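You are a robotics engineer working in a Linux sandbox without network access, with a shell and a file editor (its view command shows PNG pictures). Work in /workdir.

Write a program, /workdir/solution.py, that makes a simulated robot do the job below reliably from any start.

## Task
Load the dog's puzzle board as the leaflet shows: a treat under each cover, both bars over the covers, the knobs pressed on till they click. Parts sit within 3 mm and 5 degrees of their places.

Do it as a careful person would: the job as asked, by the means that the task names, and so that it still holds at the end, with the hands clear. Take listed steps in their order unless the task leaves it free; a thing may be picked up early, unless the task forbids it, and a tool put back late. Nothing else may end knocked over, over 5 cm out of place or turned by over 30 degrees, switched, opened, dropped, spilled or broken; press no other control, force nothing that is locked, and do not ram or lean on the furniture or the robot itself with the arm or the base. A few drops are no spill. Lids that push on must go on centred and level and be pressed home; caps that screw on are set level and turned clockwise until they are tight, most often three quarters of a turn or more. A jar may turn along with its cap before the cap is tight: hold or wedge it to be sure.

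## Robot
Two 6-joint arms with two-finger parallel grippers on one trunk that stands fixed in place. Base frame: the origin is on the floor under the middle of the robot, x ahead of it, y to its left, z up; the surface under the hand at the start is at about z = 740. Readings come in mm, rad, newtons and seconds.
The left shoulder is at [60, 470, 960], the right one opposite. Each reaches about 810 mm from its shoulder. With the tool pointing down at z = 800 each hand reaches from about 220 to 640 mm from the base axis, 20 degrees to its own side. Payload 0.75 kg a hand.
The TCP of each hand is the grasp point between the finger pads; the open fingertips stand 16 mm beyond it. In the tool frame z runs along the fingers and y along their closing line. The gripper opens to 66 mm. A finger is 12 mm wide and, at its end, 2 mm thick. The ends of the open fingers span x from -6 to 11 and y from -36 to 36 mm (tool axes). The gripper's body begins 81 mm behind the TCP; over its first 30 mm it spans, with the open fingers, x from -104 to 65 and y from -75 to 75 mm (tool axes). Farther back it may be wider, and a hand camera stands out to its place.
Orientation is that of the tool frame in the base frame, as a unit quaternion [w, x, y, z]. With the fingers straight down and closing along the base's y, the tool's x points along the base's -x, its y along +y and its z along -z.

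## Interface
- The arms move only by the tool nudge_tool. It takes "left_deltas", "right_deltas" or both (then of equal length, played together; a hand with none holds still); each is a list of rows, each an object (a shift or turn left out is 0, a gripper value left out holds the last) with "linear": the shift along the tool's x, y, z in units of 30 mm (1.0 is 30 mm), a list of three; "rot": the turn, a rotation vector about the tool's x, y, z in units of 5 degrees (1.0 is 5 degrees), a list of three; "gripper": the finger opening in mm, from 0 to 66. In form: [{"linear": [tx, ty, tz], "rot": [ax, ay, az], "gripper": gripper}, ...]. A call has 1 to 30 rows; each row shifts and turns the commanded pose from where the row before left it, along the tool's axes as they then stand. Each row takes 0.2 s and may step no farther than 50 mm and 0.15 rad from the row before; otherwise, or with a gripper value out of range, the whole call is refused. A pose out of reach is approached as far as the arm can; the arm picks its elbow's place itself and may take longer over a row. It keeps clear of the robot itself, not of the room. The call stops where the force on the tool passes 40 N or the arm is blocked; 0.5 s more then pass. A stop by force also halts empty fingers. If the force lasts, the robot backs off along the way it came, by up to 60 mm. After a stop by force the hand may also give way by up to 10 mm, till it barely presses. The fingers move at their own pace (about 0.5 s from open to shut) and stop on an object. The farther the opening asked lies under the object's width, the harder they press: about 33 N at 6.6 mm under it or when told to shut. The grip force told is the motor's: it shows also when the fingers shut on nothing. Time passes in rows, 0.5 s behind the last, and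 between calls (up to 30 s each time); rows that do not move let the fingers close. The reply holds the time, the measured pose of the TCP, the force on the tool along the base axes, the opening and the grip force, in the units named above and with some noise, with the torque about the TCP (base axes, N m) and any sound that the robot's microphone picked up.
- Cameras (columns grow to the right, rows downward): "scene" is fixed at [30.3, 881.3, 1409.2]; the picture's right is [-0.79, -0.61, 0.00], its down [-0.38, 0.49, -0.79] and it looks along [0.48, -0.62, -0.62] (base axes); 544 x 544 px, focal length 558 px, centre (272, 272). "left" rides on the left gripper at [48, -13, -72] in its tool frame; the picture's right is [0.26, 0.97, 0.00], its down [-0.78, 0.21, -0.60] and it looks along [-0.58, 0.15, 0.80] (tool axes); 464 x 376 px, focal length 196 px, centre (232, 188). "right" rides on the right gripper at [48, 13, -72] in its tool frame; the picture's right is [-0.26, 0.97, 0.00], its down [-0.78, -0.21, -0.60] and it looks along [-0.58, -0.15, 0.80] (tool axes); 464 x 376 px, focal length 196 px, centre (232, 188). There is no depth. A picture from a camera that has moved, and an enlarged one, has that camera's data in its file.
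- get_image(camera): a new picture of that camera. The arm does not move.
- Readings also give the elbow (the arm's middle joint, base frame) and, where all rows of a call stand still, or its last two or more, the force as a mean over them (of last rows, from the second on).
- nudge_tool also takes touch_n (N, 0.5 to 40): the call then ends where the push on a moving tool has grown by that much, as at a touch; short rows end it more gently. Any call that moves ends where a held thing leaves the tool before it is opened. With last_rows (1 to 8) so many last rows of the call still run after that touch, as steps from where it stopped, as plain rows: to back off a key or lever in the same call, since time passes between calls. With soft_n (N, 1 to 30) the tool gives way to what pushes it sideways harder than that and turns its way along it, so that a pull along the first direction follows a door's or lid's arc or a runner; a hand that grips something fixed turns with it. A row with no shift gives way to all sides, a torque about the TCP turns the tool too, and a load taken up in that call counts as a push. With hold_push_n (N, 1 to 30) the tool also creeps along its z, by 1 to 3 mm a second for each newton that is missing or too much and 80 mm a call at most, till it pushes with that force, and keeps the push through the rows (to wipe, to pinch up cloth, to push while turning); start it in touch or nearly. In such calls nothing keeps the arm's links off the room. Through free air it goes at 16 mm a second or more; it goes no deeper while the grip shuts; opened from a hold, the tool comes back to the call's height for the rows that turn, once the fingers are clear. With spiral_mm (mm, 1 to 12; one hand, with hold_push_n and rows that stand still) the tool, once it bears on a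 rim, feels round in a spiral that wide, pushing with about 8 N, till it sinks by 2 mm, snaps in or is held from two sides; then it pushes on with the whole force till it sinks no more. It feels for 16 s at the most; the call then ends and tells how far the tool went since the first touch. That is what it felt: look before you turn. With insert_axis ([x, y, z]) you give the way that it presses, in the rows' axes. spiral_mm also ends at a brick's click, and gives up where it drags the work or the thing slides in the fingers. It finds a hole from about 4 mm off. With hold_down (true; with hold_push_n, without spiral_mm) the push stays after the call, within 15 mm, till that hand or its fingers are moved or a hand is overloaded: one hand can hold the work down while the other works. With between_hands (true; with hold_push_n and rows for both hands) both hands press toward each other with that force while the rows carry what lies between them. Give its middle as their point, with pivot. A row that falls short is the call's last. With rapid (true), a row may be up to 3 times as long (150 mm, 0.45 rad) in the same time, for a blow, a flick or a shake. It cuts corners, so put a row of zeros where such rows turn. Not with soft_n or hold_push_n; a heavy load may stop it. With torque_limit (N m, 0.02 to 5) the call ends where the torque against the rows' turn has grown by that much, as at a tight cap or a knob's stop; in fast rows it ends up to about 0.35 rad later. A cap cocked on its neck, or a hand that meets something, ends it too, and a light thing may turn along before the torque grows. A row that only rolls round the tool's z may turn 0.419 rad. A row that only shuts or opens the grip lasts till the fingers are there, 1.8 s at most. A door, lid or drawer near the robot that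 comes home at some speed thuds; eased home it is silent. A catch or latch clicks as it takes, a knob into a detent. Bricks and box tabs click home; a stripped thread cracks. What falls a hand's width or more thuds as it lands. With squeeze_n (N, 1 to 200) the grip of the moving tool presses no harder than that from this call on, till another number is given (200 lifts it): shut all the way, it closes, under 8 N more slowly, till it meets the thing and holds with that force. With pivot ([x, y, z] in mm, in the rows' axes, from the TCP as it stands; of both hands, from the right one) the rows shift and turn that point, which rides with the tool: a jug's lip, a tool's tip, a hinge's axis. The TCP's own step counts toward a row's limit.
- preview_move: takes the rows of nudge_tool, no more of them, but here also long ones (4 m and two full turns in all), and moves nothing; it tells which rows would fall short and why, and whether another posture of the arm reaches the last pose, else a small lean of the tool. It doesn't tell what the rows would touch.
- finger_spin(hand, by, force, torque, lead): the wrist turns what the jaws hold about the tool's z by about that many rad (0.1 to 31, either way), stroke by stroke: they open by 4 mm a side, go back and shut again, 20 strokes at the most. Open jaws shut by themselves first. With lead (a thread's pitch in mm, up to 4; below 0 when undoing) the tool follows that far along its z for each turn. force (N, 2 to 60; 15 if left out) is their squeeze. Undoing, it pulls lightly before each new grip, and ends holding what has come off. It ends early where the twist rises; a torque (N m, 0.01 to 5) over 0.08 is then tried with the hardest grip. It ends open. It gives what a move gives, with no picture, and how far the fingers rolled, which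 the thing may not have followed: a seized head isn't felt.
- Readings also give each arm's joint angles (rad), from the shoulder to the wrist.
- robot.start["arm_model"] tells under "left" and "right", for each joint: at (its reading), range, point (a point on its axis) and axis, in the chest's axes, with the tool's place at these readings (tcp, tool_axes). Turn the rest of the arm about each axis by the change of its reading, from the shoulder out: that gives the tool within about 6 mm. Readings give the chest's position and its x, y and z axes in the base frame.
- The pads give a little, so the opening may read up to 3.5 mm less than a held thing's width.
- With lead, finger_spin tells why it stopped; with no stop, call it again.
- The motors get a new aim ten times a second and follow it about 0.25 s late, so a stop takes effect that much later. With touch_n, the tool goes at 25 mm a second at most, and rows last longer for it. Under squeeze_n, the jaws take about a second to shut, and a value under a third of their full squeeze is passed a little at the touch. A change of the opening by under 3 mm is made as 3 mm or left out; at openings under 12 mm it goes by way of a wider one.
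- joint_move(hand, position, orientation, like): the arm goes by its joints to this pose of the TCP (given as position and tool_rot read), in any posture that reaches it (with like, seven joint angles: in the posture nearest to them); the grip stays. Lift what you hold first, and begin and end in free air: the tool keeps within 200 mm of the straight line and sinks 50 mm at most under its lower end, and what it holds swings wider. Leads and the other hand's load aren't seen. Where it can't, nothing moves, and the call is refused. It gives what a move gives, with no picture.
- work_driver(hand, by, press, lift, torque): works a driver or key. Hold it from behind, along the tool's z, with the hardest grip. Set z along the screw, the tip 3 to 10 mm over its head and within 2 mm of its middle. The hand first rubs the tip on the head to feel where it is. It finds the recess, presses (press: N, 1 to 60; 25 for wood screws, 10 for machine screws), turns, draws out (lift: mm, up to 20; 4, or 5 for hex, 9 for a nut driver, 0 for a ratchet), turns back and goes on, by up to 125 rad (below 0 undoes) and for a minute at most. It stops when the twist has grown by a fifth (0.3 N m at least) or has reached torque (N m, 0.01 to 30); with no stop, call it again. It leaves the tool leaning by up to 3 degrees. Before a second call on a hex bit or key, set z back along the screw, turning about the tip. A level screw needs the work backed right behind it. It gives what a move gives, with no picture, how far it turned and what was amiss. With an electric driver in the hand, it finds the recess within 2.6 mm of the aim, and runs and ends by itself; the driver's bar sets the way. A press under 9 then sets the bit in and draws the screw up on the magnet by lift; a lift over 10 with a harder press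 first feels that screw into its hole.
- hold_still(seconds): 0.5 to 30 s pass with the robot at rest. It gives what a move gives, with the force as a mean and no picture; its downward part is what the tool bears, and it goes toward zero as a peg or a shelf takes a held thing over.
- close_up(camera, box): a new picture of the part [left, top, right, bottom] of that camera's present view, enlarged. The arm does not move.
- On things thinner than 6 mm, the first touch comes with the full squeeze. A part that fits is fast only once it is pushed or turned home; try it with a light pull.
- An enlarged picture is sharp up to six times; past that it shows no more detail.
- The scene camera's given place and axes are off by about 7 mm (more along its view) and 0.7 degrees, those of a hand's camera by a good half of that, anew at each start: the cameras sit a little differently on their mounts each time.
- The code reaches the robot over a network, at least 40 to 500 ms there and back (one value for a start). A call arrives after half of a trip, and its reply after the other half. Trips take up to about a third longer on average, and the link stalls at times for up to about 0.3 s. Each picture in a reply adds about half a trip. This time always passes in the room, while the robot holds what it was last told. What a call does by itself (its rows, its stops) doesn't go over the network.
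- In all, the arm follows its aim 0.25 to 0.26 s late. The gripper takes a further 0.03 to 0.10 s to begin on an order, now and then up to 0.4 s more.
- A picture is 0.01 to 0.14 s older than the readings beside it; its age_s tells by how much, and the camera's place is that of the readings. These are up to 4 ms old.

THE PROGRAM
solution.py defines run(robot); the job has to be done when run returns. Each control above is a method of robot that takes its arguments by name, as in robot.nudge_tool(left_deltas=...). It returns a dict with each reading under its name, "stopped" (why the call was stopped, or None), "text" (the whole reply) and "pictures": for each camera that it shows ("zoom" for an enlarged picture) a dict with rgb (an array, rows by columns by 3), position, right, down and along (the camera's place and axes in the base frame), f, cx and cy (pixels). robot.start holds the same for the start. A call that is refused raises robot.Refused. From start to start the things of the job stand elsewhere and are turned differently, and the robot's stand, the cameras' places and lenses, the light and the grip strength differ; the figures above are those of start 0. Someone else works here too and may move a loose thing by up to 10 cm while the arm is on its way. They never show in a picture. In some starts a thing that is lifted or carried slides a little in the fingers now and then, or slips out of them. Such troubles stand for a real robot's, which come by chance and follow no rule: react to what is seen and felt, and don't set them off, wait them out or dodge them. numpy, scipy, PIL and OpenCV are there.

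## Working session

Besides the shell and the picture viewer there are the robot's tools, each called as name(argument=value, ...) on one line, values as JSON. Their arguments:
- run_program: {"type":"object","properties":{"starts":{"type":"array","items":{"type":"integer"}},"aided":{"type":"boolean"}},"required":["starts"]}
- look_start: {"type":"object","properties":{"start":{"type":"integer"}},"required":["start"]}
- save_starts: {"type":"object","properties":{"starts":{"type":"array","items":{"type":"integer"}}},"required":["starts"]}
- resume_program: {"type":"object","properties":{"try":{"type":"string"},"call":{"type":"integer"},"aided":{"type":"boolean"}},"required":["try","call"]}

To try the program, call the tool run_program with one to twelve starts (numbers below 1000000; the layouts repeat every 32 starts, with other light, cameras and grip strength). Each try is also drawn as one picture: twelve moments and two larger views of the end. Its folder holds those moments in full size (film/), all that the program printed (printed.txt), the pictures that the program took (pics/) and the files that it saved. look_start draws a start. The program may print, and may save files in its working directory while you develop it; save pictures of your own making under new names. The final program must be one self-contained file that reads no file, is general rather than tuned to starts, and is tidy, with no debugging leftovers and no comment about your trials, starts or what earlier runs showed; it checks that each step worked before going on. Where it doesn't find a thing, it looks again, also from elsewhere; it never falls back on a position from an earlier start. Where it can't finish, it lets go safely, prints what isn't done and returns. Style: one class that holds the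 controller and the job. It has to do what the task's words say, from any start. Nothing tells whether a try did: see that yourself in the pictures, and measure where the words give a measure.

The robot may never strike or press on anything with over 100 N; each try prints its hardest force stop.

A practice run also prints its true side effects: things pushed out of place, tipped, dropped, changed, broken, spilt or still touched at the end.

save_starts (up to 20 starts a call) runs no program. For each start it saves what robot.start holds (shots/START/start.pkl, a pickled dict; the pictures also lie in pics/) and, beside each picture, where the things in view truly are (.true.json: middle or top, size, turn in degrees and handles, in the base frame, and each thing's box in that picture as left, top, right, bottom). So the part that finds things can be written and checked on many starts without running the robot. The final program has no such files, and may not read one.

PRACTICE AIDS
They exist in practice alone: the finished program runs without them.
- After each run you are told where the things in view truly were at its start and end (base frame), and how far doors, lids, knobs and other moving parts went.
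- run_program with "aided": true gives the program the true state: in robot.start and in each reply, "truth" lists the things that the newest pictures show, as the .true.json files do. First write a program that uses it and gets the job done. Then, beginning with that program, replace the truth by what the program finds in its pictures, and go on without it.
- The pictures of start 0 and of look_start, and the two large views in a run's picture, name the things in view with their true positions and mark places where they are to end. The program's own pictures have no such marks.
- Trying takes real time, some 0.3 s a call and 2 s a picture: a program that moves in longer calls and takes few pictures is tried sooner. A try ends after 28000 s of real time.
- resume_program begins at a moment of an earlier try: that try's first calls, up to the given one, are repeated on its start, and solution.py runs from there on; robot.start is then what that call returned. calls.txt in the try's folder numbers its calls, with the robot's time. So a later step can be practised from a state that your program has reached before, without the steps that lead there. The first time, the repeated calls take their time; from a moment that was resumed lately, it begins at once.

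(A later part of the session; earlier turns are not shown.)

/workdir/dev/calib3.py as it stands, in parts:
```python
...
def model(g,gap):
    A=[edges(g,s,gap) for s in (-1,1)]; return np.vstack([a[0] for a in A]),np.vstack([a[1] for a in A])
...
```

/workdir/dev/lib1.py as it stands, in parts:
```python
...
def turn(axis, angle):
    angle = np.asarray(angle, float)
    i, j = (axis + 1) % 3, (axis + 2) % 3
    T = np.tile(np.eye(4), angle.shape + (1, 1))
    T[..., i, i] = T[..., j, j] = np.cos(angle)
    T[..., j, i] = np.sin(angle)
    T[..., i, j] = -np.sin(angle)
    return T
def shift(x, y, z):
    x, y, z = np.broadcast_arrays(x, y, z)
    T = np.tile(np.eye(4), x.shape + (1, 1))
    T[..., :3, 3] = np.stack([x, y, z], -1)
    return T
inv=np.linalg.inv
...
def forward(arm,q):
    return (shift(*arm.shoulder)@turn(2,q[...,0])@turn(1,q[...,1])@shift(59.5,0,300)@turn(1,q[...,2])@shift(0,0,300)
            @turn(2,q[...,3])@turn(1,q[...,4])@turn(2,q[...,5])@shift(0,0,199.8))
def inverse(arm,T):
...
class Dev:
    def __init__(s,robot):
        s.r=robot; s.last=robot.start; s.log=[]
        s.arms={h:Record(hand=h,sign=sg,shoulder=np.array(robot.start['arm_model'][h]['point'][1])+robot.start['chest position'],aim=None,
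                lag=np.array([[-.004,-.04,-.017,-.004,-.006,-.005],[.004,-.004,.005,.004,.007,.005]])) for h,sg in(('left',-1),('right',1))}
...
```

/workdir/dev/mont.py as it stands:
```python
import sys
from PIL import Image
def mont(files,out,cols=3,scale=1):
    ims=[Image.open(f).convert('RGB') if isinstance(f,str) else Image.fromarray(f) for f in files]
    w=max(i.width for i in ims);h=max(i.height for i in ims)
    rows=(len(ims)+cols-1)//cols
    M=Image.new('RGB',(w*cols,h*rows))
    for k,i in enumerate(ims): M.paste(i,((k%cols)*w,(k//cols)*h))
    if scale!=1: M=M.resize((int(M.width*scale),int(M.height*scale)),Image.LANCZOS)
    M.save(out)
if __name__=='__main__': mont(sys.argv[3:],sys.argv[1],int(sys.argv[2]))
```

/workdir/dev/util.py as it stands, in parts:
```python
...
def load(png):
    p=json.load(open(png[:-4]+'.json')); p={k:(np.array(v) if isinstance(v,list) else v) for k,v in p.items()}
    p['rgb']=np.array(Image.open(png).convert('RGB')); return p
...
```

View /workdir/tmp/a.png

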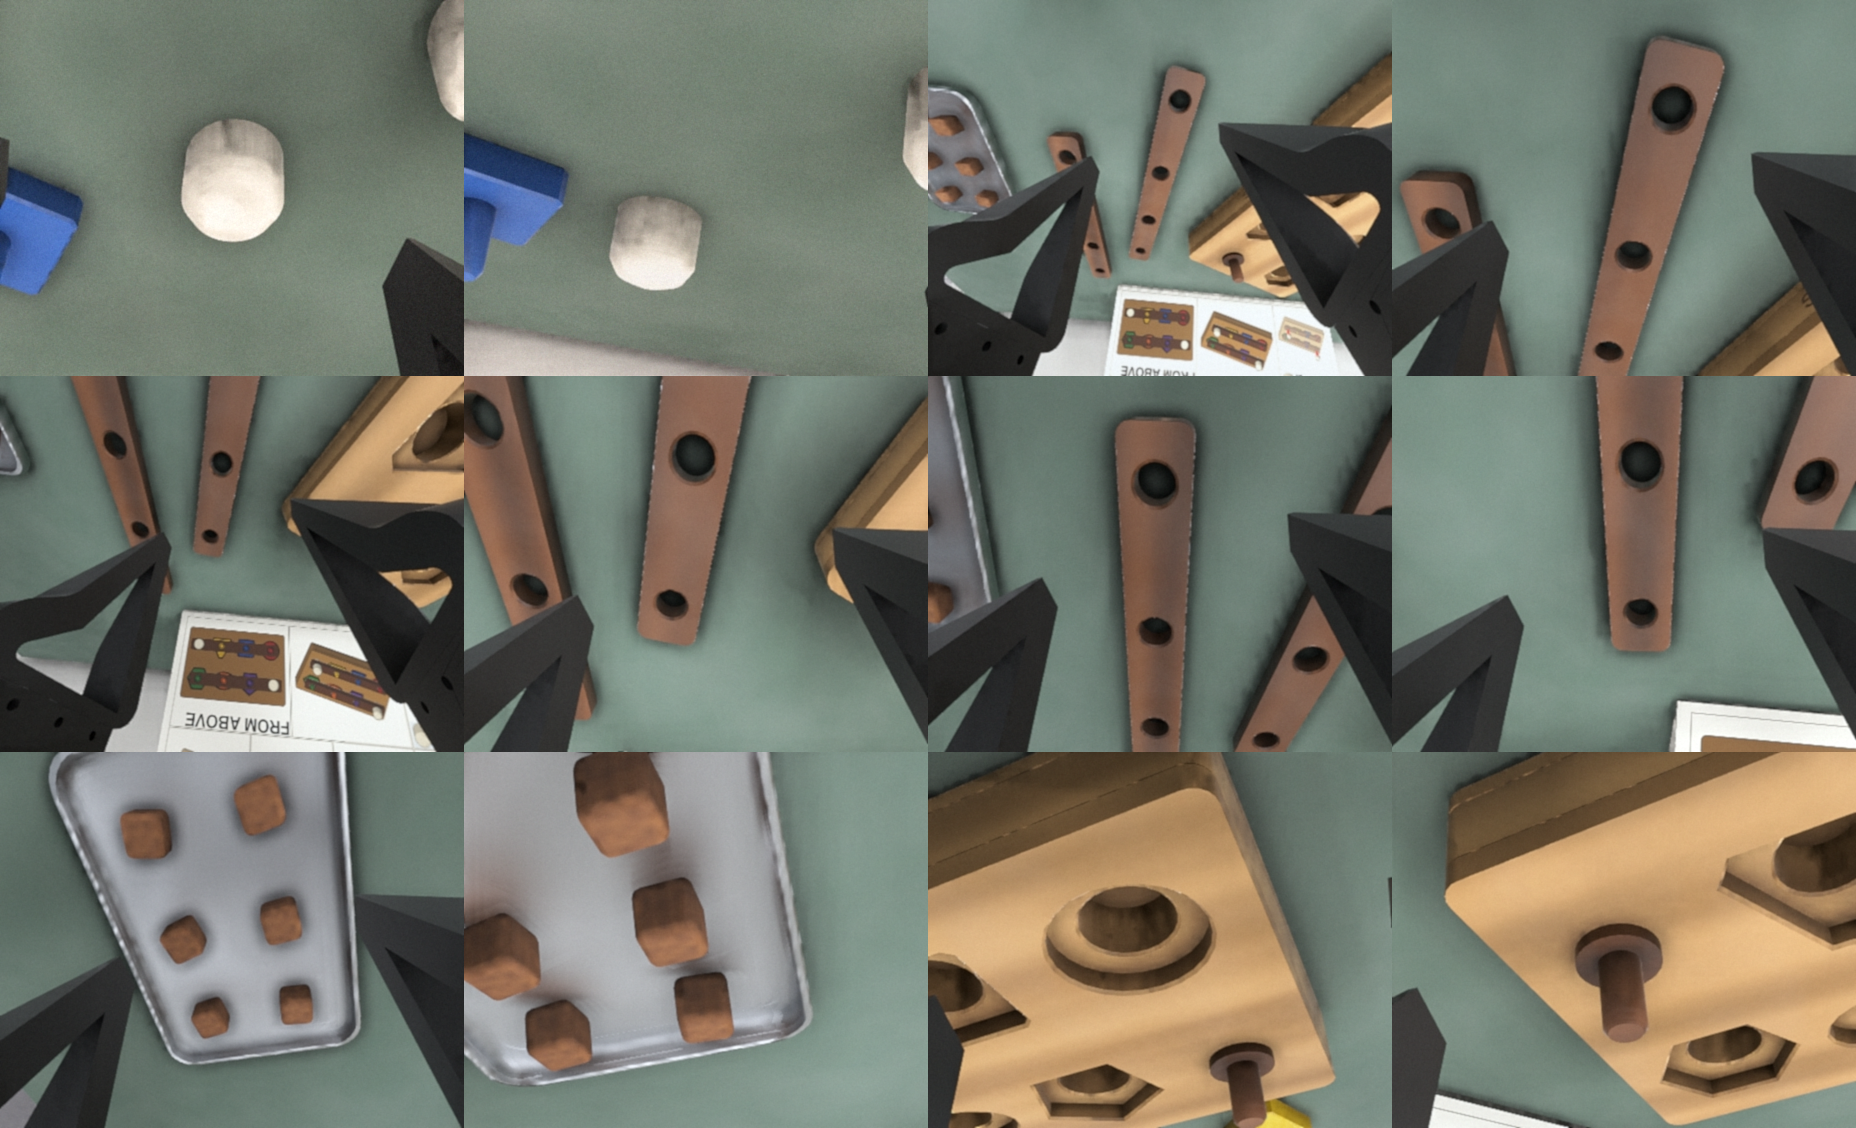

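```bash
mkdir -p /workdir/src; cd /workdir; cat > dev/vis.py <<'EOF'
import cv2, numpy as np, pickle, sys
from types import SimpleNamespace as Record
from scipy.spatial import ConvexHull
from scipy.spatial.transform import Rotation
sys.path.insert(0,'dev')
from lib1 import turn, shift, inv, forward, inverse
from mont import mont
np.set_printoptions(precision=2,suppress=True,linewidth=200)
def carry(T,P): return P@T[:3,:3].T+T[:3,3]
def unit(v): return v/np.linalg.norm(v,axis=-1,keepdims=True)
def step(x):
    T=shift(*x[:3]); T[:3,:3]=Rotation.from_rotvec(x[3:]).as_matrix(); return T
def twist(T): return np.r_[T[:3,3],Rotation.from_matrix(T[:3,:3]).as_rotvec()]
def polygon(reach,first=0.):
    a=np.radians(first)+np.arange(len(reach))*2*np.pi/len(reach)
    return np.c_[np.cos(a),np.sin(a),reach]
def rounded(a,b,corner,n=24):
    s=polygon(np.zeros(n)); s[:,2]=(a-corner)*abs(s[:,0])+(b-corner)*abs(s[:,1])+corner; return s
def ellipse(a,b,n=24):
    s=polygon(np.zeros(n)); s[:,2]=np.hypot(a*s[:,0],b*s[:,1]); return s
def ring(sides,grow,z,at=(0,0)):
    pair=np.stack([sides,np.roll(sides,-1,0)],1)
    xy=np.linalg.solve(pair[...,:2],pair[...,2:]+grow)[...,0]+at
    return np.c_[xy,np.full(len(xy),z)]
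def solid(colour,*rings):
    P=np.vstack(rings); return Record(colour=colour,points=P,planes=np.unique(ConvexHull(P).equations.round(5),axis=0))
def prism(colour,sides,profile,at=(0,0)): return solid(colour,*[ring(sides,g,z,at) for g,z in profile])
TINTS=dict(table=(-.17,-.07),white=(0,0),wood=(.25,-.38),brown=(.33,-.25),round=(.98,-.04),square=(-.5,.58),triangle=(.2,-1.19),hexagon=(-.62,-.54),oval=(.66,-.72),pentagon=(.27,.66))
def chroma(rgb):
    L=np.log(rgb+4); return np.stack([L[...,0]-L[...,1],L[...,2]-L[...,1]],-1)
def balance(rgb):
    c=chroma(cv2.GaussianBlur(rgb.astype(np.float32),(0,0),2))[::3,::3].reshape(-1,2)
    g=rgb[::3,::3,1].ravel(); c=c[(g>60)&(g<220)]
    m=np.array(TINTS['table'])
    # the table is the commonest greenish tint
    c=c[c.sum(1)<-.1]
    H,xe,ye=np.histogram2d(c[:,0],c[:,1],bins=40,range=[[-.5,.1],[-.4,.2]]); H=cv2.GaussianBlur(H,(0,0),1.2)
    i,j=np.unravel_index(H.argmax(),H.shape); m0=np.array([xe[i],ye[j]])+.0075
    return np.median(c[np.linalg.norm(c-m0,axis=1)<.05],0)-m
def likeness(view,rgb,colour):
    c=chroma(rgb)-view.cast
    far={}
    for k,t in TINTS.items():
        t=np.array(t,np.float32); s=np.clip(c@t/(t@t+1e-6),.8,1.4)
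        far[k]=np.linalg.norm(c-s[...,None]*t,axis=-1)
    own=np.min([far.pop(k) for k in colour.split()],0); other=np.min(list(far.values()),0)
    return 1/(1+(own/(other+1e-4))**4)
def mkview(p,cast,pose=None):
    if pose is None:
        pose=np.eye(4); u,s,vt=np.linalg.svd(np.array([p['right'],p['down'],p['along']]).T); pose[:3,:3]=u@vt; pose[:3,3]=p['position']
    return Record(raw=p['rgb'],rgb=cv2.GaussianBlur(p['rgb'].astype(np.float32),(0,0),.7),pose=pose,f=p['f'],centre=np.array([p['cx'],p['cy']]),cast=cast,screens=[])
def pixels(view,P):
    d=carry(inv(view.pose),P); return view.centre-.5+view.f*d[...,:2]/np.maximum(d[...,2:],1e-3)
def pierced(body,eye,P,margin,depth=1.):
    h=body.planes[:,:3]@eye+body.planes[:,3]-margin; r=(P-eye)@body.planes[:,:3].T
    t=-h/np.where(abs(r)<1e-9,1e-9,r)
    return np.maximum(np.where(r<0,t,0).max(1),0)<np.minimum(np.where(r>=0,t,np.inf).min(1),depth)
def along(loop,pitch):
    D=np.roll(loop,-1,0)-loop; L=np.linalg.norm(D,axis=1); ends=np.cumsum(L)
    s=np.arange(pitch/2,ends[-1],pitch); k=np.searchsorted(ends,s)
    return loop[k]+D[k]*(1-(ends[k]-s)/L[k])[:,None],D[k]
def contour(view,model,pose):
    cam=inv(pose)@view.pose; eye=cam[:3,3]; out=[]
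    loops=[(r.colour,r.points,None) for r in model.rims]
    for b in model.solids:
        d=carry(inv(cam),b.points); keep=d[:,2]>8
        if b.colour and keep.sum()>3:
            k=cv2.convexHull((d[keep,:2]/d[keep,2:]).astype(np.float32),clockwise=True,returnPoints=False)[:,0]
            loops.append((b.colour,b.points[keep][k],b))
    for colour,loop,own in loops:
        P,D=along(loop,model.pitch)
        W=carry(pose,P); uv=pixels(view,W)
        ok=(uv>2).all(1)&(uv<np.array(view.rgb.shape[1::-1])-3).all(1)
        P,D,W=P[ok],D[ok],W[ok]; ok=np.ones(len(P),bool)
        if not len(P): continue
        for b in model.solids:
            if b is not own and own is not None and b.colour==colour: ok&=~pierced(b,eye,P,.7,np.inf)
            elif b is not own: ok&=~pierced(b,eye,P,-.1,.995)
        for b,T in view.screens:
            ok&=~pierced(b,carry(inv(T),view.pose[:3,3]),carry(inv(T),W),1.5)
        if ok.any(): out.append((colour,own is None,P[ok],unit(np.cross(P[ok]-eye,D[ok]))))
    return out
def edges(view,model,pose,span,fine):
    out=[]
    for colour,rim,P,N in contour(view,model,pose):
        W=carry(pose,P); n=N@pose[:3,:3].T
        px=.1/np.linalg.norm(pixels(view,W+.1*n)-pixels(view,W),axis=1)
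        ds=np.maximum(span/16,.4*px); s=ds[:,None]*np.arange(-20,21)
        uv=pixels(view,W[:,None]+s[...,None]*n[:,None]).astype(np.float32)
        C=cv2.remap(view.rgb,uv[...,0],uv[...,1],cv2.INTER_LINEAR,borderMode=cv2.BORDER_REPLICATE)
        if colour=='finger': m=1-np.clip(C[...,1]/110,0,1); G=m[:,3:-5]-m[:,5:-3]; G*=255
        else:
            m=likeness(view,C,colour)
            if rim: 
                m=m*C[...,0]; G=(m[:,3:-5]-m[:,5:-3]).clip(0)**.5*(C[:,3:-5,0]-C[:,5:-3,0]+.3*np.linalg.norm(C[:,3:-5]-C[:,5:-3],axis=2)).clip(0)**.5
            else: G=np.linalg.norm(C[:,3:-5]-C[:,5:-3],axis=2)*(m[:,:-8]-m[:,8:]).clip(0)
        peak=(G[:,1:-1]>=G[:,:-2])&(G[:,1:-1]>G[:,2:])
        G1=G[:,1:-1]*peak; top=G1.max(1)
        k=1+((G1>=.4*top[:,None]).argmax(1) if fine and rim else G1.argmax(1)); i=np.arange(len(k))
        a,b,c=G[i,k-1],G[i,k],G[i,k+1]
        off=(k-16+np.clip(.5*(a-c)/np.minimum(a-2*b+c,-1e-6),-.5,.5))*ds
        out.append(np.c_[P,N,off,px,top>3])
    return np.vstack(out) if out else np.zeros((0,9))
def track(views,model,guess,spread,spans=(8,5,3,2,1.5),start=None):
    pose=guess if start is None else start
    spread=np.asarray(spread,float); prior=np.diag(1/np.r_[spread[:3],np.radians(spread[3:])]**2)
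    for span in spans:
        E=np.vstack([edges(v,model,pose,span,span<=2) for v in views]); found=E[:,8]>0
        J=np.c_[E[:,3:6],np.cross(E[:,:3],E[:,3:6])]; off=E[:,6]; scale=np.maximum(span/6,.6*E[:,7]); noise=.4+E[:,7]
        x=np.zeros(6); x0=twist(inv(guess)@pose)
        for k in (3,2,1,1,1):
            w=found/(1+((off-J@x)/(k*scale))**2)/noise**2
            H=J.T@(J*w[:,None]); x=np.linalg.solve(H+prior,J.T@(w*off)-prior@x0)
        pose=pose@step(x)
    r=off-J@x; good=found&(abs(r)<.5+E[:,7])
    return Record(pose=pose,seen=len(E),score=good.sum()/max(len(E),1),info=H,E=E,r=r,good=good)
def draw(view,model,pose,scale=1,span=1.5):
    im=cv2.resize(view.raw,None,fx=scale,fy=scale,interpolation=cv2.INTER_CUBIC)
    E=edges(view,model,pose,span,True)
    for e,v in zip(E,(pixels(view,carry(pose,E[:,:3]))+.5)*scale-.5):
        good=e[8] and abs(e[6])<.5+e[7]
        cv2.circle(im,(int(v[0]*16),int(v[1]*16)),14,(0,255,255) if good else (255,0,255),-1,cv2.LINE_AA,4)
    return im
SHAPES=dict(round=ellipse(25.9,25.9),square=polygon([23.5,31.5]*4),triangle=polygon([32.5,20.5]*3,90),pentagon=polygon([23.9]*5,-90),oval=ellipse(31,21),hexagon=polygon([25.5]*6,90))
WELLS=dict(round=(-106,-46),square=(-30,-46),triangle=(46,-46),pentagon=(-46,46),oval=(30,46),hexagon=(106,46))
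POSTS=[(116,-46),(-116,46)]
def rim(colour,P): return Record(colour=colour,points=P)
def board_model():
    rims=[rim('wood',ring(rounded(150,95,9),0,0))]+[rim('wood',ring(SHAPES[k],2.05,0,WELLS[k])[::-1]) for k in SHAPES]
    solids=[prism(None,ellipse(7,7,12),[(0,0),(0,31)],p) for p in POSTS]
    return Record(rims=rims,solids=solids,pitch=3.)
EOF
cat > dev/t1.py <<'EOF'
import sys; sys.path.insert(0,'dev')
from vis import *
import time
B=board_model()
res={}
for s in (0,1,4,5,7,8):
    L=pickle.load(open(f'runs/007_start{s}/log.pkl','rb'))
    tr=[l for l in L if l['tag']=='truth'][0]
    if s==0: print(tr)
    b=tr['board'] if 'board' in tr else tr
    print({k:v for k,v in tr.items()})
    break
EOF
python dev/t1.py; cat runs/007_start0/calls.txt | head -30
```

```text
{'tag': 'truth', 'B': {'name': 'puzzle board', 'centre': [469.0, 145.0, 775.0], 'size': [300.0, 190.0, 70.0], 'yaw': -33.0, 'tilt': 0, 'foot_top_z': [740.0, 810.0]}}
{'tag': 'truth', 'B': {'name': 'puzzle board', 'centre': [469.0, 145.0, 775.0], 'size': [300.0, 190.0, 70.0], 'yaw': -33.0, 'tilt': 0, 'foot_top_z': [740.0, 810.0]}}
1 1.6 s joint_move
2 3.7 s joint_move
3 3.9 s get_image
4 4.8 s nudge_tool
5 5.0 s get_image
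6 5.2 s close_up
7 6.5 s nudge_tool
8 6.6 s get_image
9 6.8 s close_up
10 8.0 s nudge_tool
11 8.1 s get_image
12 8.4 s close_up
13 9.7 s nudge_tool
14 12.2 s joint_move
15 13.2 s nudge_tool
16 14.3 s nudge_tool
17 14.4 s get_image
18 17.7 s joint_move
19 19.0 s nudge_tool
20 20.0 s nudge_tool
21 20.2 s get_image
22 21.3 s nudge_tool
23 22.4 s nudge_tool
24 23.5 s nudge_tool
25 24.5 s nudge_tool
26 24.7 s get_image
27 25.8 s nudge_tool
28 26.9 s nudge_tool
29 27.9 s nudge_tool
30 29.0 s nudge_tool
```

```bash
cd /workdir; cat > dev/t1.py <<'EOF'
import sys; sys.path.insert(0,'dev')
from vis import *
import time
from scipy.spatial.transform import Rotation
B=board_model()
MOUNT={}
def toolpose(r,h):
    w,x,y,z=r[h+'_tool_rot']; T=shift(*r[h+'_position']); T[:3,:3]=Rotation.from_quat([x,y,z,w]).as_matrix(); return T
def fingers(gap):
    out=[]
    for s in (-1,1):
        y=gap/2
        P=np.array([[-3,y,17],[9,y,17],[-3,y+3,17],[9,y+3,17],[-28,y,-25],[16,y,-25],[-28,y+17,-25],[16,y+17,-25],[-50,y+10,-60],[20,y+10,-60],[-50,y+30,-60],[20,y+30,-60]])*[1,s,1]
        out.append(solid(None,P))
    return out
R={}
ims=[]
for s in (0,1,4,5,7,8):
    L=pickle.load(open(f'runs/007_start{s}/log.pkl','rb'))
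    b=[l for l in L if l['tag']=='truth'][0]['B']
    T0=shift(b['centre'][0],b['centre'][1],779)@turn(2,np.radians(b['yaw']))
    for h in ('left','right'):
        P=[l for l in L if l['tag']=='pic' and l['name']=='board' and l['cam']==h]
        cast=np.median([balance(l['pic']['rgb']) for l in P],0)
        out=[]; t=time.time(); T=T0
        for i,l in enumerate(P):
            v=mkview(l['pic'],cast); tool=toolpose(l['r'],h)
            v.screens=[(f,tool) for f in fingers(l['r'][h+'_finger_gap'])]
            best=None
            for k in range(6):
                g=(T,T0)[k%2]@step(np.r_[np.random.randn(3)*6*(k>1),0,0,0])
                f=track([v],B,g,[20,20,20,4,4,4],(20,14,10,7,5,3,2,1.5,1.5))
                if best is None or f.score>best.score: best=f
                if best.score>.85: break
            f=best; T=f.pose
            out.append(dict(cam=v.pose,fit=f.pose,info=f.info,score=f.score,seen=f.seen,r=l['r'],tool=tool))
            if i in (3,) : ims.append(draw(v,B,f.pose))
        print(s,h,cast,'%.1fs'%(time.time()-t),' '.join('%.2f'%o['score'] for o in out))
        R[s,h]=out
pickle.dump(R,open('tmp/pnp.pkl','wb'))
mont(ims,'tmp/a.png',4)
EOF
python dev/t1.py
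```

```text
0 left [-0.01  0.04] 3.6s 0.81 0.86 0.90 0.88 0.85 0.88 0.87 0.87 0.85 0.86 0.85 0.86 0.85 0.85 0.86 0.85 0.89 0.81 0.86
0 right [-0.02  0.04] 2.5s 0.83 0.89 0.88 0.89 0.88 0.86 0.87 0.87 0.86 0.88 0.85 0.87 0.88 0.89 0.85 0.93 0.92 0.91 0.87
1 left [ 0.08 -0.03] 8.3s 0.84 0.85 0.82 0.84 0.85 0.81 0.85 0.84 0.85 0.84 0.82 0.81 0.83 0.83 0.82 0.79 0.81 0.82 0.89
1 right [ 0.03 -0.01] 7.7s 0.82 0.70 0.77 0.74 0.73 0.72 0.71 0.82 0.77 0.82 0.83 0.86 0.87 0.82 0.86 0.82 0.83 0.86 0.74
4 left [ 0.07 -0.  ] 3.3s 0.87 0.83 0.86 0.84 0.85 0.86 0.86 0.92 0.85 0.91 0.90 0.86 0.90 0.89 0.89 0.85 0.86 0.89 0.94
4 right [ 0.05 -0.  ] 2.5s 0.88 0.88 0.90 0.88 0.90 0.89 0.85 0.82 0.89 0.94 0.92 0.94 0.93 0.94 0.91 0.87 0.82 0.88 0.87
5 left [ 0. -0.] 6.4s 0.85 0.81 0.85 0.81 0.84 0.81 0.85 0.94 0.84 0.85 0.83 0.84 0.86 0.85 0.84 0.89 0.83 0.80 0.87
5 right [-0.01  0.01] 7.4s 0.83 0.82 0.80 0.81 0.82 0.80 0.82 0.92 0.84 0.86 0.83 0.84 0.85 0.82 0.86 0.77 0.85 0.82 0.88
7 left [-0.04 -0.03] 7.2s 0.78 0.82 0.86 0.85 0.84 0.85 0.85 0.90 0.83 0.81 0.81 0.85 0.83 0.85 0.84 0.87 0.87 0.81 0.84
7 right [-0.02 -0.03] 9.3s 0.72 0.80 0.79 0.80 0.79 0.79 0.82 0.72 0.78 0.83 0.86 0.85 0.83 0.79 0.81 0.77 0.85 0.81 0.78
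8 left [-0.01  0.  ] 7.0s 0.83 0.76 0.77 0.75 0.77 0.77 0.78 0.92 0.84 0.93 0.89 0.88 0.90 0.92 0.89 0.82 0.78 0.80 0.88
8 right [ 0.01 -0.  ] 7.8s 0.79 0.85 0.83 0.82 0.80 0.86 0.84 0.74 0.92 0.86 0.84 0.85 0.85 0.85 0.85 0.78 0.84 0.88 0.81
```

View /workdir/tmp/a.png

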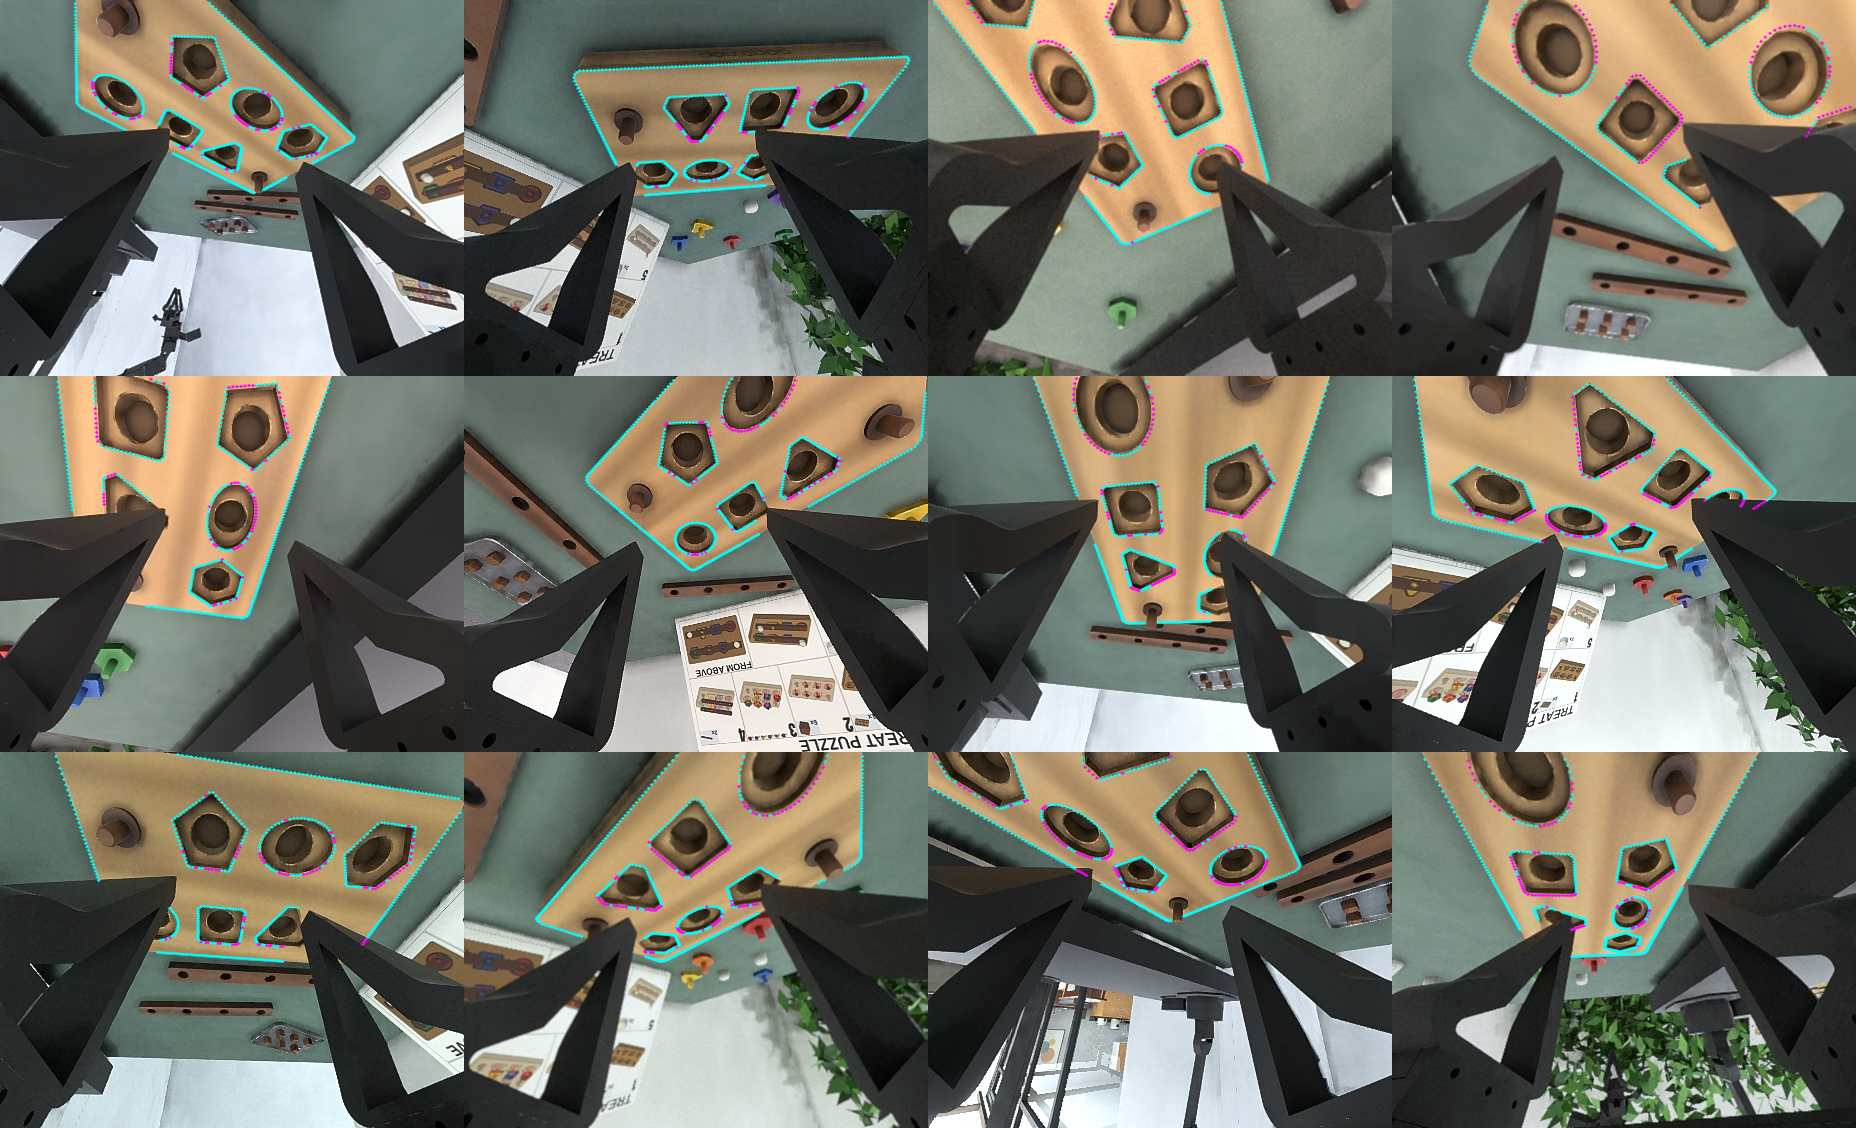

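```bash
cd /workdir; cat > dev/t2.py <<'EOF'
exec(open('dev/t1.py').read().split('R={}')[0])
R=pickle.load(open('tmp/pnp.pkl','rb'))
ims=[]
for s,h,i in((1,'right',3),(8,'left',3)):
    L=pickle.load(open(f'runs/007_start{s}/log.pkl','rb'))
    P=[l for l in L if l['tag']=='pic' and l['name']=='board' and l['cam']==h]
    cast=np.median([balance(l['pic']['rgb']) for l in P],0)
    v=mkview(P[i]['pic'],cast); v.screens=[(f,R[s,h][i]['tool']) for f in fingers(66)]
    ims.append(draw(v,B,R[s,h][i]['fit'],3)[:700]); print(v.f,v.centre)
mont(ims,'tmp/a.png',1)
EOF
python dev/t2.py
```

```text
195.7 [232. 188.]
195.7 [232. 188.]
```

View /workdir/tmp/a.png

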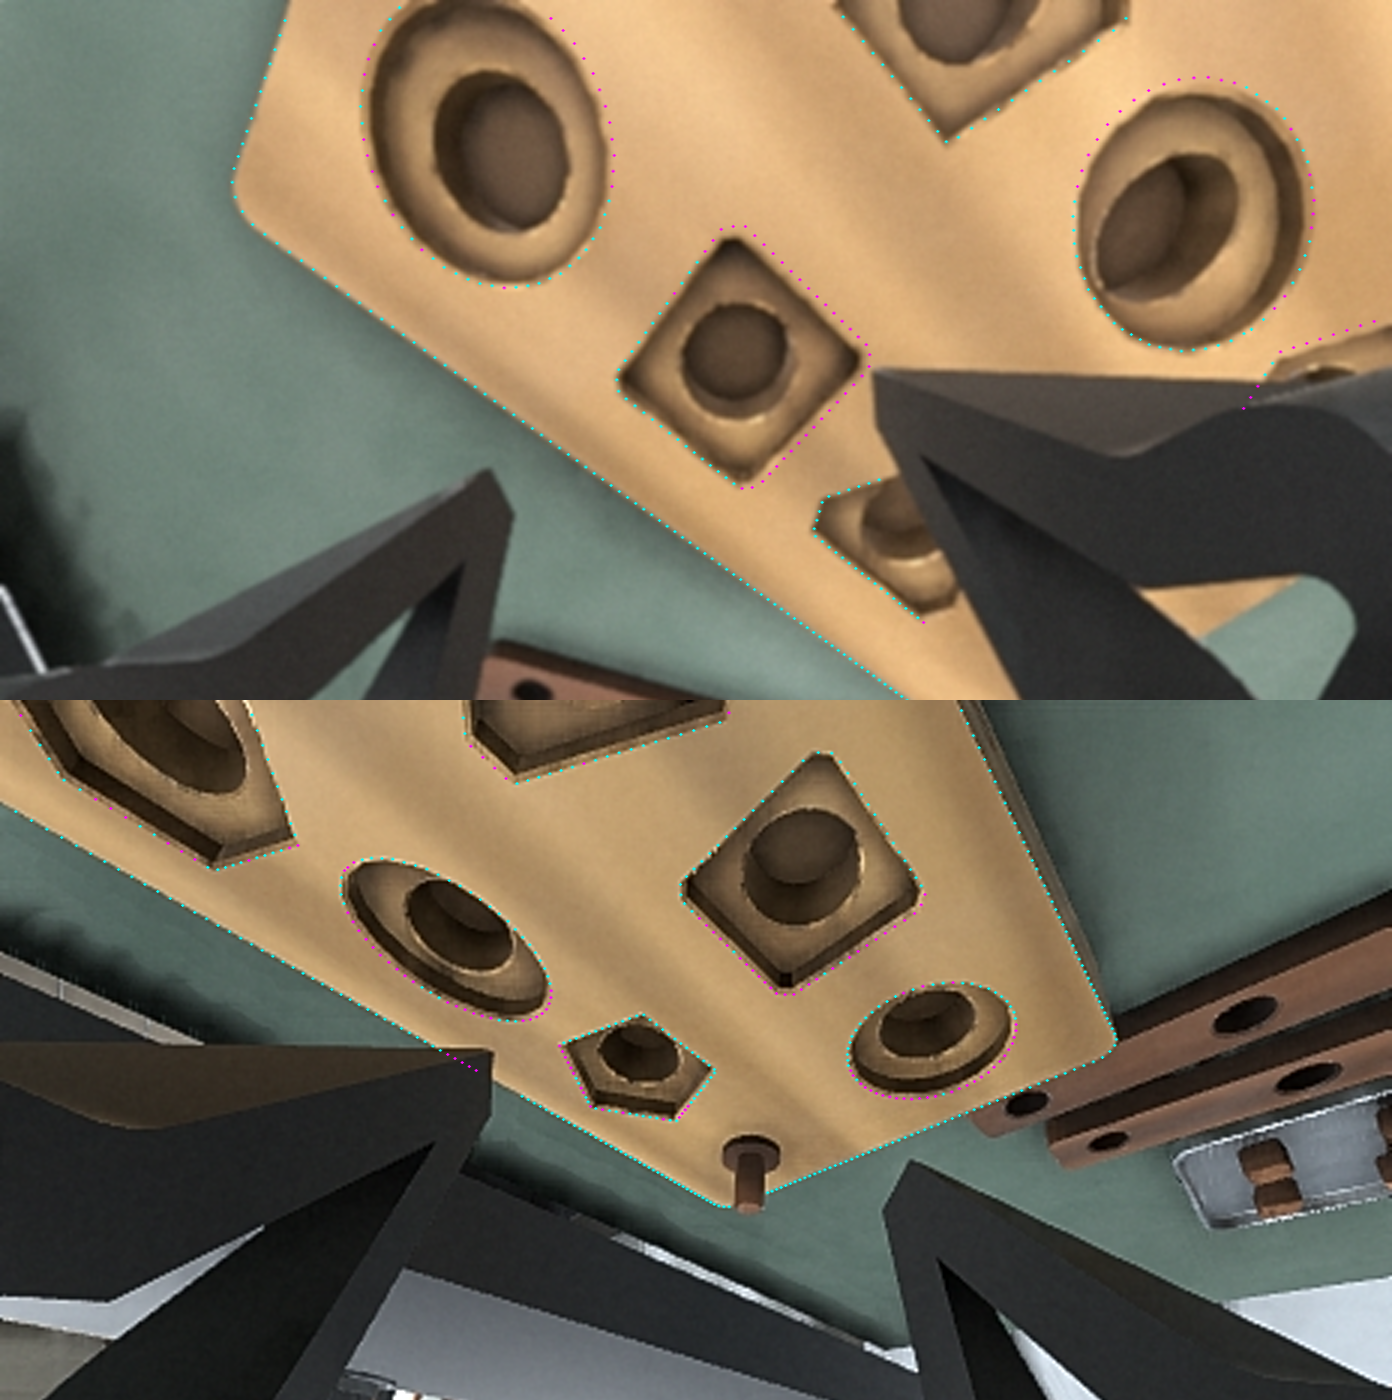

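```bash
cd /workdir; python - <<'EOF'
s=open('dev/vis.py').read()
s=s.replace("loops=[(r.colour,r.points,None) for r in model.rims]","loops=[(r.colour,r.points,None,r.bevel) for r in model.rims]")
s=s.replace("loops.append((b.colour,b.points[keep][k],b))","loops.append((b.colour,b.points[keep][k],b,0))")
s=s.replace("for colour,loop,own in loops:\n        P,D=along(loop,model.pitch)\n","for colour,loop,own,bevel in loops:\n        P,D=along(loop,model.pitch)\n        if bevel:\n            lip=bevel*(unit(np.cross(D,[0,0,1]))-[0,0,1]); P=P+lip*((np.cross(P-eye,D)*lip).sum(1)>0)[:,None]\n")
s=s.replace("def rim(colour,P): return Record(colour=colour,points=P)","def rim(colour,P,bevel=0): return Record(colour=colour,points=P,bevel=bevel)")
s=s.replace("ring(SHAPES[k],2.05,0,WELLS[k])[::-1])","ring(SHAPES[k],2.05,0,WELLS[k])[::-1],1.5)")
s=s.replace("k=1+((G1>=.4*top[:,None]).argmax(1) if fine and rim else G1.argmax(1))","k=1+G1.argmax(1)")
open('dev/vis.py','w').write(s)
EOF
python dev/t1.py; cat > dev/t3.py <<'EOF'
import sys; sys.path.insert(0,'dev')
from vis import *
from scipy.optimize import least_squares
R=pickle.load(open('tmp/pnp.pkl','rb'))
ARM={h:Record(shoulder=np.array([60,470*s,960.])) for h,s in(('left',1),('right',-1))}
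def fit(out,h,mode,use):
    a=ARM[h]; Q=np.array([inverse(a,o['tool']) for o in out]); M=[inv(o['tool'])@o['cam'] for o in out]
    B0=out[0]['fit']; yaw=np.arctan2(B0[1,0],B0[0,0]); B0=shift(B0[0,3],B0[1,3],779)@turn(2,yaw)
    def res(x,full=False):
        Bw=B0@shift(x[0],x[1],x[2])@turn(2,x[3]); r=[];e=[]
        for q,m,o in zip(Q,M,out):
            qq=q+x[4:10]
            if mode>=1:
                T=forward(a,q); rw=np.hypot(*(T[:2,3]-199.8*T[:2,2]-a.shoulder[:2]))
                qq=qq+np.array([0,x[16]*(rw-450)/200,x[17]*(np.sin(q[1]+q[2])-1),0,x[18]*np.sin(q[1]+q[2]+q[4]),0])
            cam=forward(a,qq)@step(x[10:16])@m
            d=twist(inv(inv(o['cam'])@o['fit'])@inv(cam)@Bw)
            C=np.linalg.inv(o['info'])+np.diag(np.r_[[.5]*3,[.002]*3]**2)
            r.append(np.linalg.solve(np.linalg.cholesky(C),d))
            # error at the tool point
            E=(Bw@inv(o['fit'])@o['cam']@inv(m)); P=cam@inv(m); e.append(np.r_[E[:3,3]-P[:3,3],np.degrees(twist(E@inv(P))[3:])])
        if full: return np.array(e)
        return np.r_[np.array(r)[use].ravel(),x[2]/2,x[4:10]/.03,x[10:13]/3,x[13:16]/.005,x[16:]/.02]
    r=least_squares(res,np.zeros(19),loss='soft_l1',f_scale=2)
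    return r.x,res(r.x,True)
for (s,h),out in R.items():
    for mode in (0,1):
        x,e=fit(out,h,mode,np.arange(len(out)))
        print(s,h,mode,'off',np.degrees(x[4:10]),'mnt',x[10:13],np.degrees(x[13:16]),'sag',np.degrees(x[16:]),'z%.1f'%x[2],'rms',e.std(0))
    if s==0: print(e)
EOF
python dev/t3.py
```

```text
0 left [-0.01  0.04] 1.8s 0.95 0.96 0.96 0.96 0.96 0.95 0.97 0.98 0.96 0.94 0.94 0.93 0.92 0.91 0.92 0.96 0.98 0.96 0.97
0 right [-0.02  0.04] 1.9s 0.96 0.95 0.96 0.96 0.97 0.97 0.96 0.97 0.98 0.96 0.96 0.97 0.96 0.96 0.96 0.98 0.96 0.97 0.97
1 left [ 0.08 -0.03] 1.8s 0.97 0.97 0.99 0.96 0.96 0.98 0.98 0.98 1.00 0.98 0.98 0.98 0.98 0.98 0.98 0.97 0.96 0.96 0.98
1 right [ 0.03 -0.01] 1.8s 0.92 0.95 0.97 0.97 0.97 0.95 0.97 0.98 0.97 0.95 0.97 0.96 0.95 0.95 0.96 0.97 0.98 0.97 0.97
4 left [ 0.07 -0.  ] 1.8s 0.97 0.94 0.89 0.93 0.91 0.90 0.92 0.96 0.97 0.97 0.97 0.97 0.97 0.97 0.96 0.94 0.91 0.94 0.97
4 right [ 0.05 -0.  ] 1.8s 0.96 0.97 0.98 0.96 0.98 0.98 0.99 0.97 0.92 0.97 0.97 0.97 0.98 0.98 0.97 0.93 0.95 0.97 0.93
5 left [ 0. -0.] 1.9s 0.89 0.96 0.97 0.95 0.96 0.97 0.97 0.95 0.96 0.95 0.96 0.94 0.94 0.96 0.96 0.97 0.98 0.97 0.96
5 right [-0.01  0.01] 1.9s 0.95 0.92 0.93 0.93 0.93 0.95 0.91 0.96 0.91 0.96 0.97 0.95 0.96 0.95 0.96 0.94 0.96 0.94 0.93
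7 left [-0.04 -0.03] 2.0s 0.90 0.91 0.93 0.90 0.92 0.93 0.92 0.94 0.95 0.93 0.92 0.93 0.90 0.93 0.93 0.95 0.92 0.90 0.91
7 right [-0.02 -0.03] 1.9s 0.99 0.99 0.99 0.98 0.98 0.98 0.97 0.98 0.97 0.99 0.99 0.98 0.99 0.99 0.99 0.98 0.98 0.97 0.99
8 left [-0.01  0.  ] 2.1s 0.93 0.94 0.95 0.94 0.95 0.94 0.95 0.92 0.88 0.95 0.95 0.95 0.96 0.95 0.96 0.91 0.89 0.92 0.93
8 right [ 0.01 -0.  ] 2.0s 0.95 0.94 0.93 0.94 0.95 0.93 0.93 0.96 0.95 0.96 0.98 0.96 0.97 0.97 0.98 0.93 0.95 0.99 0.92
0 left 0 off [ 0.   -0.11  0.09 -1.95  0.58 -1.04] mnt [-2.52 -1.44  1.98] [ 0.14  0.02 -0.03] sag [0. 0. 0.] z1.0 rms [0.19 0.31 0.17 0.09 0.04 0.04]
0 left 1 off [ 0.   -0.2   0.16 -1.95  0.6  -1.02] mnt [-2.5  -1.39  1.85] [ 0.14  0.02 -0.03] sag [0.03 0.4  0.16] z1.5 rms [0.19 0.31 0.16 0.09 0.04 0.04]
[[-0.29 -0.01 -0.13 -0.01 -0.07  0.01]
 [-0.14  0.23 -0.27 -0.06 -0.02 -0.03]
 [ 0.06  0.11 -0.15 -0.05  0.02 -0.08]
 [ 0.18 -0.02 -0.04 -0.03 -0.02 -0.05]
 [ 0.11  0.35 -0.3  -0.13  0.04 -0.07]
 [-0.34  0.26 -0.06 -0.06 -0.05  0.  ]
 [ 0.14  0.05 -0.09 -0.04  0.   -0.04]
 [ 0.21  0.12  0.06 -0.07  0.03  0.  ]
 [-0.13 -0.03  0.29 -0.   -0.05  0.05]
 [-0.1   0.01  0.17  0.04 -0.02  0.05]
 [ 0.02 -0.15  0.09  0.02  0.02  0.02]
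 [-0.02  0.02  0.01  0.06  0.    0.02]
 [ 0.25 -0.13  0.16  0.06  0.01  0.02]
 [ 0.17 -0.03 -0.11  0.04  0.05  0.01]
 [ 0.01 -0.2   0.02  0.02  0.06 -0.02]
 [ 0.14  0.16  0.03 -0.04  0.03  0.03]
 [ 0.25  0.14 -0.28 -0.04  0.03  0.05]
 [-0.31 -1.08  0.2   0.31 -0.09  0.04]
 [-0.19 -0.55 -0.19  0.13 -0.06 -0.03]]
0 right 0 off [-0.    0.08 -0.    0.43 -0.42  1.17] mnt [ 0.21  1.34 -3.42] [0.12 0.42 0.03] sag [0. 0. 0.] z-0.5 rms [0.22 0.19 0.17 0.05 0.04 0.04]
0 right 1 off [ 0.    0.1  -0.    0.44 -0.4   1.16] mnt [ 0.15  1.28 -3.6 ] [0.13 0.42 0.03] sag [-0.02  0.11 -0.1 ] z-0.4 rms [0.22 0.19 0.17 0.05 0.04 0.04]
[[-0.1  -0.21  0.11  0.1  -0.03  0.03]
 [ 0.02  0.14 -0.07  0.02  0.02 -0.  ]
 [-0.27 -0.03 -0.11  0.04 -0.03 -0.07]
 [ 0.06  0.03 -0.32  0.08  0.    0.06]
 [ 0.14 -0.12 -0.14  0.05  0.02  0.05]
 [-0.01  0.02  0.01 -0.05  0.01  0.  ]
 [ 0.49 -0.29 -0.19  0.02  0.04  0.02]
 [ 0.47 -0.25 -0.25  0.06  0.08  0.07]
 [-0.38  0.2   0.23 -0.09 -0.01 -0.  ]
 [-0.05  0.12  0.11 -0.05 -0.03 -0.03]
 [-0.05  0.27  0.13 -0.02 -0.05 -0.03]
 [-0.01  0.2   0.09 -0.07 -0.01 -0.03]
 [ 0.03  0.04  0.03 -0.03  0.02  0.01]
 [ 0.2  -0.18 -0.12 -0.01  0.05 -0.01]
 [-0.13  0.32  0.15 -0.05  0.01 -0.01]
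 [-0.1   0.14 -0.26  0.01 -0.04 -0.02]
 [ 0.32 -0.09  0.29  0.03  0.07  0.06]
 [-0.08 -0.22 -0.11  0.07 -0.04  0.02]
 [-0.04 -0.25  0.07 -0.04 -0.01 -0.04]]
1 left 0 off [ 0.    0.15 -0.1   1.63  0.1  -1.8 ] mnt [ 0.87 -0.58 -4.84] [-0.05  0.27 -0.04] sag [0. 0. 0.] z0.2 rms [0.2  0.46 0.34 0.17 0.09 0.05]
1 left 1 off [-0.    0.34 -0.27  1.62  0.11 -1.74] mnt [ 0.86 -0.56 -4.52] [-0.04  0.29 -0.04] sag [-0.11  0.27  0.26] z-0.5 rms [0.21 0.46 0.32 0.15 0.09 0.05]
1 right 0 off [-0.   -0.05  0.66 -2.72  0.03  1.56] mnt [-3.26  1.03 -4.21] [-0.09 -0.    0.04] sag [0. 0. 0.] z-1.0 rms [0.4  0.37 0.46 0.11 0.09 0.06]
1 right 1 off [ 0.    0.32  0.37 -2.7  -0.13  1.67] mnt [-3.21  1.2  -3.74] [-0.04 -0.04  0.04] sag [-0.12  0.16  0.45] z-2.8 rms [0.28 0.34 0.46 0.08 0.06 0.06]
4 left 0 off [ 0.    0.08 -0.3  -0.25  0.41 -3.59] mnt [0.88 1.12 0.76] [-0.41  0.23 -0.07] sag [0. 0. 0.] z0.7 rms [0.27 0.36 0.29 0.1  0.11 0.03]
4 left 1 off [-0.   -0.   -0.2  -0.24  0.38 -3.64] mnt [0.87 1.1  0.63] [-0.42  0.23 -0.07] sag [ 0.04  0.53 -0.04] z0.9 rms [0.27 0.35 0.29 0.1  0.11 0.03]
4 right 0 off [ 0.   -0.31 -0.18  3.65  1.33 -0.59] mnt [ 0.49 -2.84  0.52] [-0.27  0.14 -0.02] sag [0. 0. 0.] z1.3 rms [0.46 0.47 0.44 0.11 0.12 0.06]
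4 right 1 off [-0.   -0.42 -0.15  3.67  1.37 -0.61] mnt [ 0.51 -2.84  0.47] [-0.26  0.13 -0.02] sag [ 0.12 -0.67 -0.04] z1.7 rms [0.41 0.48 0.4  0.1  0.11 0.06]
5 left 0 off [-0.   -0.02  0.26  0.79  1.56 -3.12] mnt [-1.93  0.4  -3.2 ] [ 0.29 -0.32 -0.06] sag [0. 0. 0.] z0.1 rms [0.21 0.15 0.23 0.05 0.1  0.03]
5 left 1 off [-0.   -0.01  0.29  0.79  1.54 -3.11] mnt [-1.94  0.4  -3.24] [ 0.29 -0.32 -0.06] sag [-0.03  0.25 -0.  ] z0.0 rms [0.2  0.15 0.23 0.05 0.1  0.03]
5 right 0 off [ 0.   -0.34  0.09  0.92 -0.6   2.52] mnt [-4.84 -0.95  2.55] [-0.26  0.11  0.06] sag [0. 0. 0.] z1.5 rms [0.19 0.09 0.22 0.04 0.06 0.04]
5 right 1 off [-0.   -0.24 -0.05  0.94 -0.59  2.48] mnt [-4.84 -0.96  2.69] [-0.25  0.09  0.06] sag [ 0.01 -0.35  0.05] z1.1 rms [0.17 0.1  0.2  0.04 0.07 0.03]
7 left 0 off [-0.    0.12  0.07  1.87  0.45 -0.65] mnt [-4.95 -3.6   2.11] [-0.23  0.01 -0.02] sag [0. 0. 0.] z0.5 rms [0.24 0.41 0.21 0.15 0.07 0.04]
7 left 1 off [ 0.   -0.19  0.4   1.84  0.48 -0.62] mnt [-4.97 -3.63  1.98] [-0.26  0.04 -0.02] sag [ 0.05  0.19 -0.27] z1.7 rms [0.22 0.4  0.21 0.13 0.05 0.04]
7 right 0 off [ 0.   -0.2  -0.03  2.72  1.77 -2.62] mnt [-0.78 -0.03  1.55] [-0.01  0.13 -0.06] sag [0. 0. 0.] z0.7 rms [0.49 0.39 0.4  0.12 0.1  0.05]
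7 right 1 off [ 0.   -0.49  0.08  2.7   1.84 -2.58] mnt [-0.77 -0.22  1.39] [-0.03  0.14 -0.06] sag [ 0.24 -0.81 -0.05] z2.0 rms [0.47 0.42 0.38 0.12 0.11 0.04]
8 left 0 off [-0.   -0.17 -0.11 -4.83 -2.35 -0.54] mnt [-7.28  1.42  2.46] [ 0.03  0.1  -0.01] sag [0. 0. 0.] z1.6 rms [0.45 0.2  0.57 0.11 0.14 0.07]
8 left 1 off [ 0.   -0.13 -0.02 -4.84 -2.45 -0.52] mnt [-7.28  1.46  2.18] [ 0.03  0.09 -0.01] sag [-0.1   0.75 -0.15] z1.5 rms [0.44 0.21 0.54 0.1  0.14 0.06]
8 right 0 off [-0.    0.29 -0.24  0.56 -1.71  2.97] mnt [ 4.21 -1.82 -7.85] [-0.3   0.52  0.06] sag [0. 0. 0.] z-0.7 rms [0.31 0.17 0.27 0.05 0.09 0.04]
8 right 1 off [ 0.    0.42 -0.28  0.55 -1.73  2.99] mnt [ 4.2  -1.76 -7.8 ] [-0.3   0.51  0.06] sag [-0.12  0.69 -0.05] z-1.1 rms [0.29 0.16 0.24 0.04 0.09 0.04]
```

```bash
cd /workdir; python -c "
import pickle,sys; sys.path.insert(0,'dev')
from mont import mont
L=pickle.load(open('runs/007_start0/log.pkl','rb'))
P=[l for l in L if l['tag']=='pic' and l['name']=='finger']
print([(l['cam'],l['box'],l['r'][l['cam']+'_finger_gap']) for l in P])
mont([l['pic']['rgb'] for l in P if l['cam']=='left'][0::2]+[l['pic']['rgb'] for l in P if l['cam']=='left'][1::2],'tmp/a.png',3,1.2)
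"
```

```text
[('left', None, 65.9), ('left', [132, 90, 332, 252], 65.9), ('left', None, 40.0), ('left', [132, 90, 332, 252], 40.0), ('left', None, 14.1), ('left', [132, 90, 332, 252], 14.1), ('right', None, 65.9), ('right', [132, 90, 332, 252], 65.9), ('right', None, 40.0), ('right', [132, 90, 332, 252], 40.0), ('right', None, 14.1), ('right', [132, 90, 332, 252], 14.1)]
```

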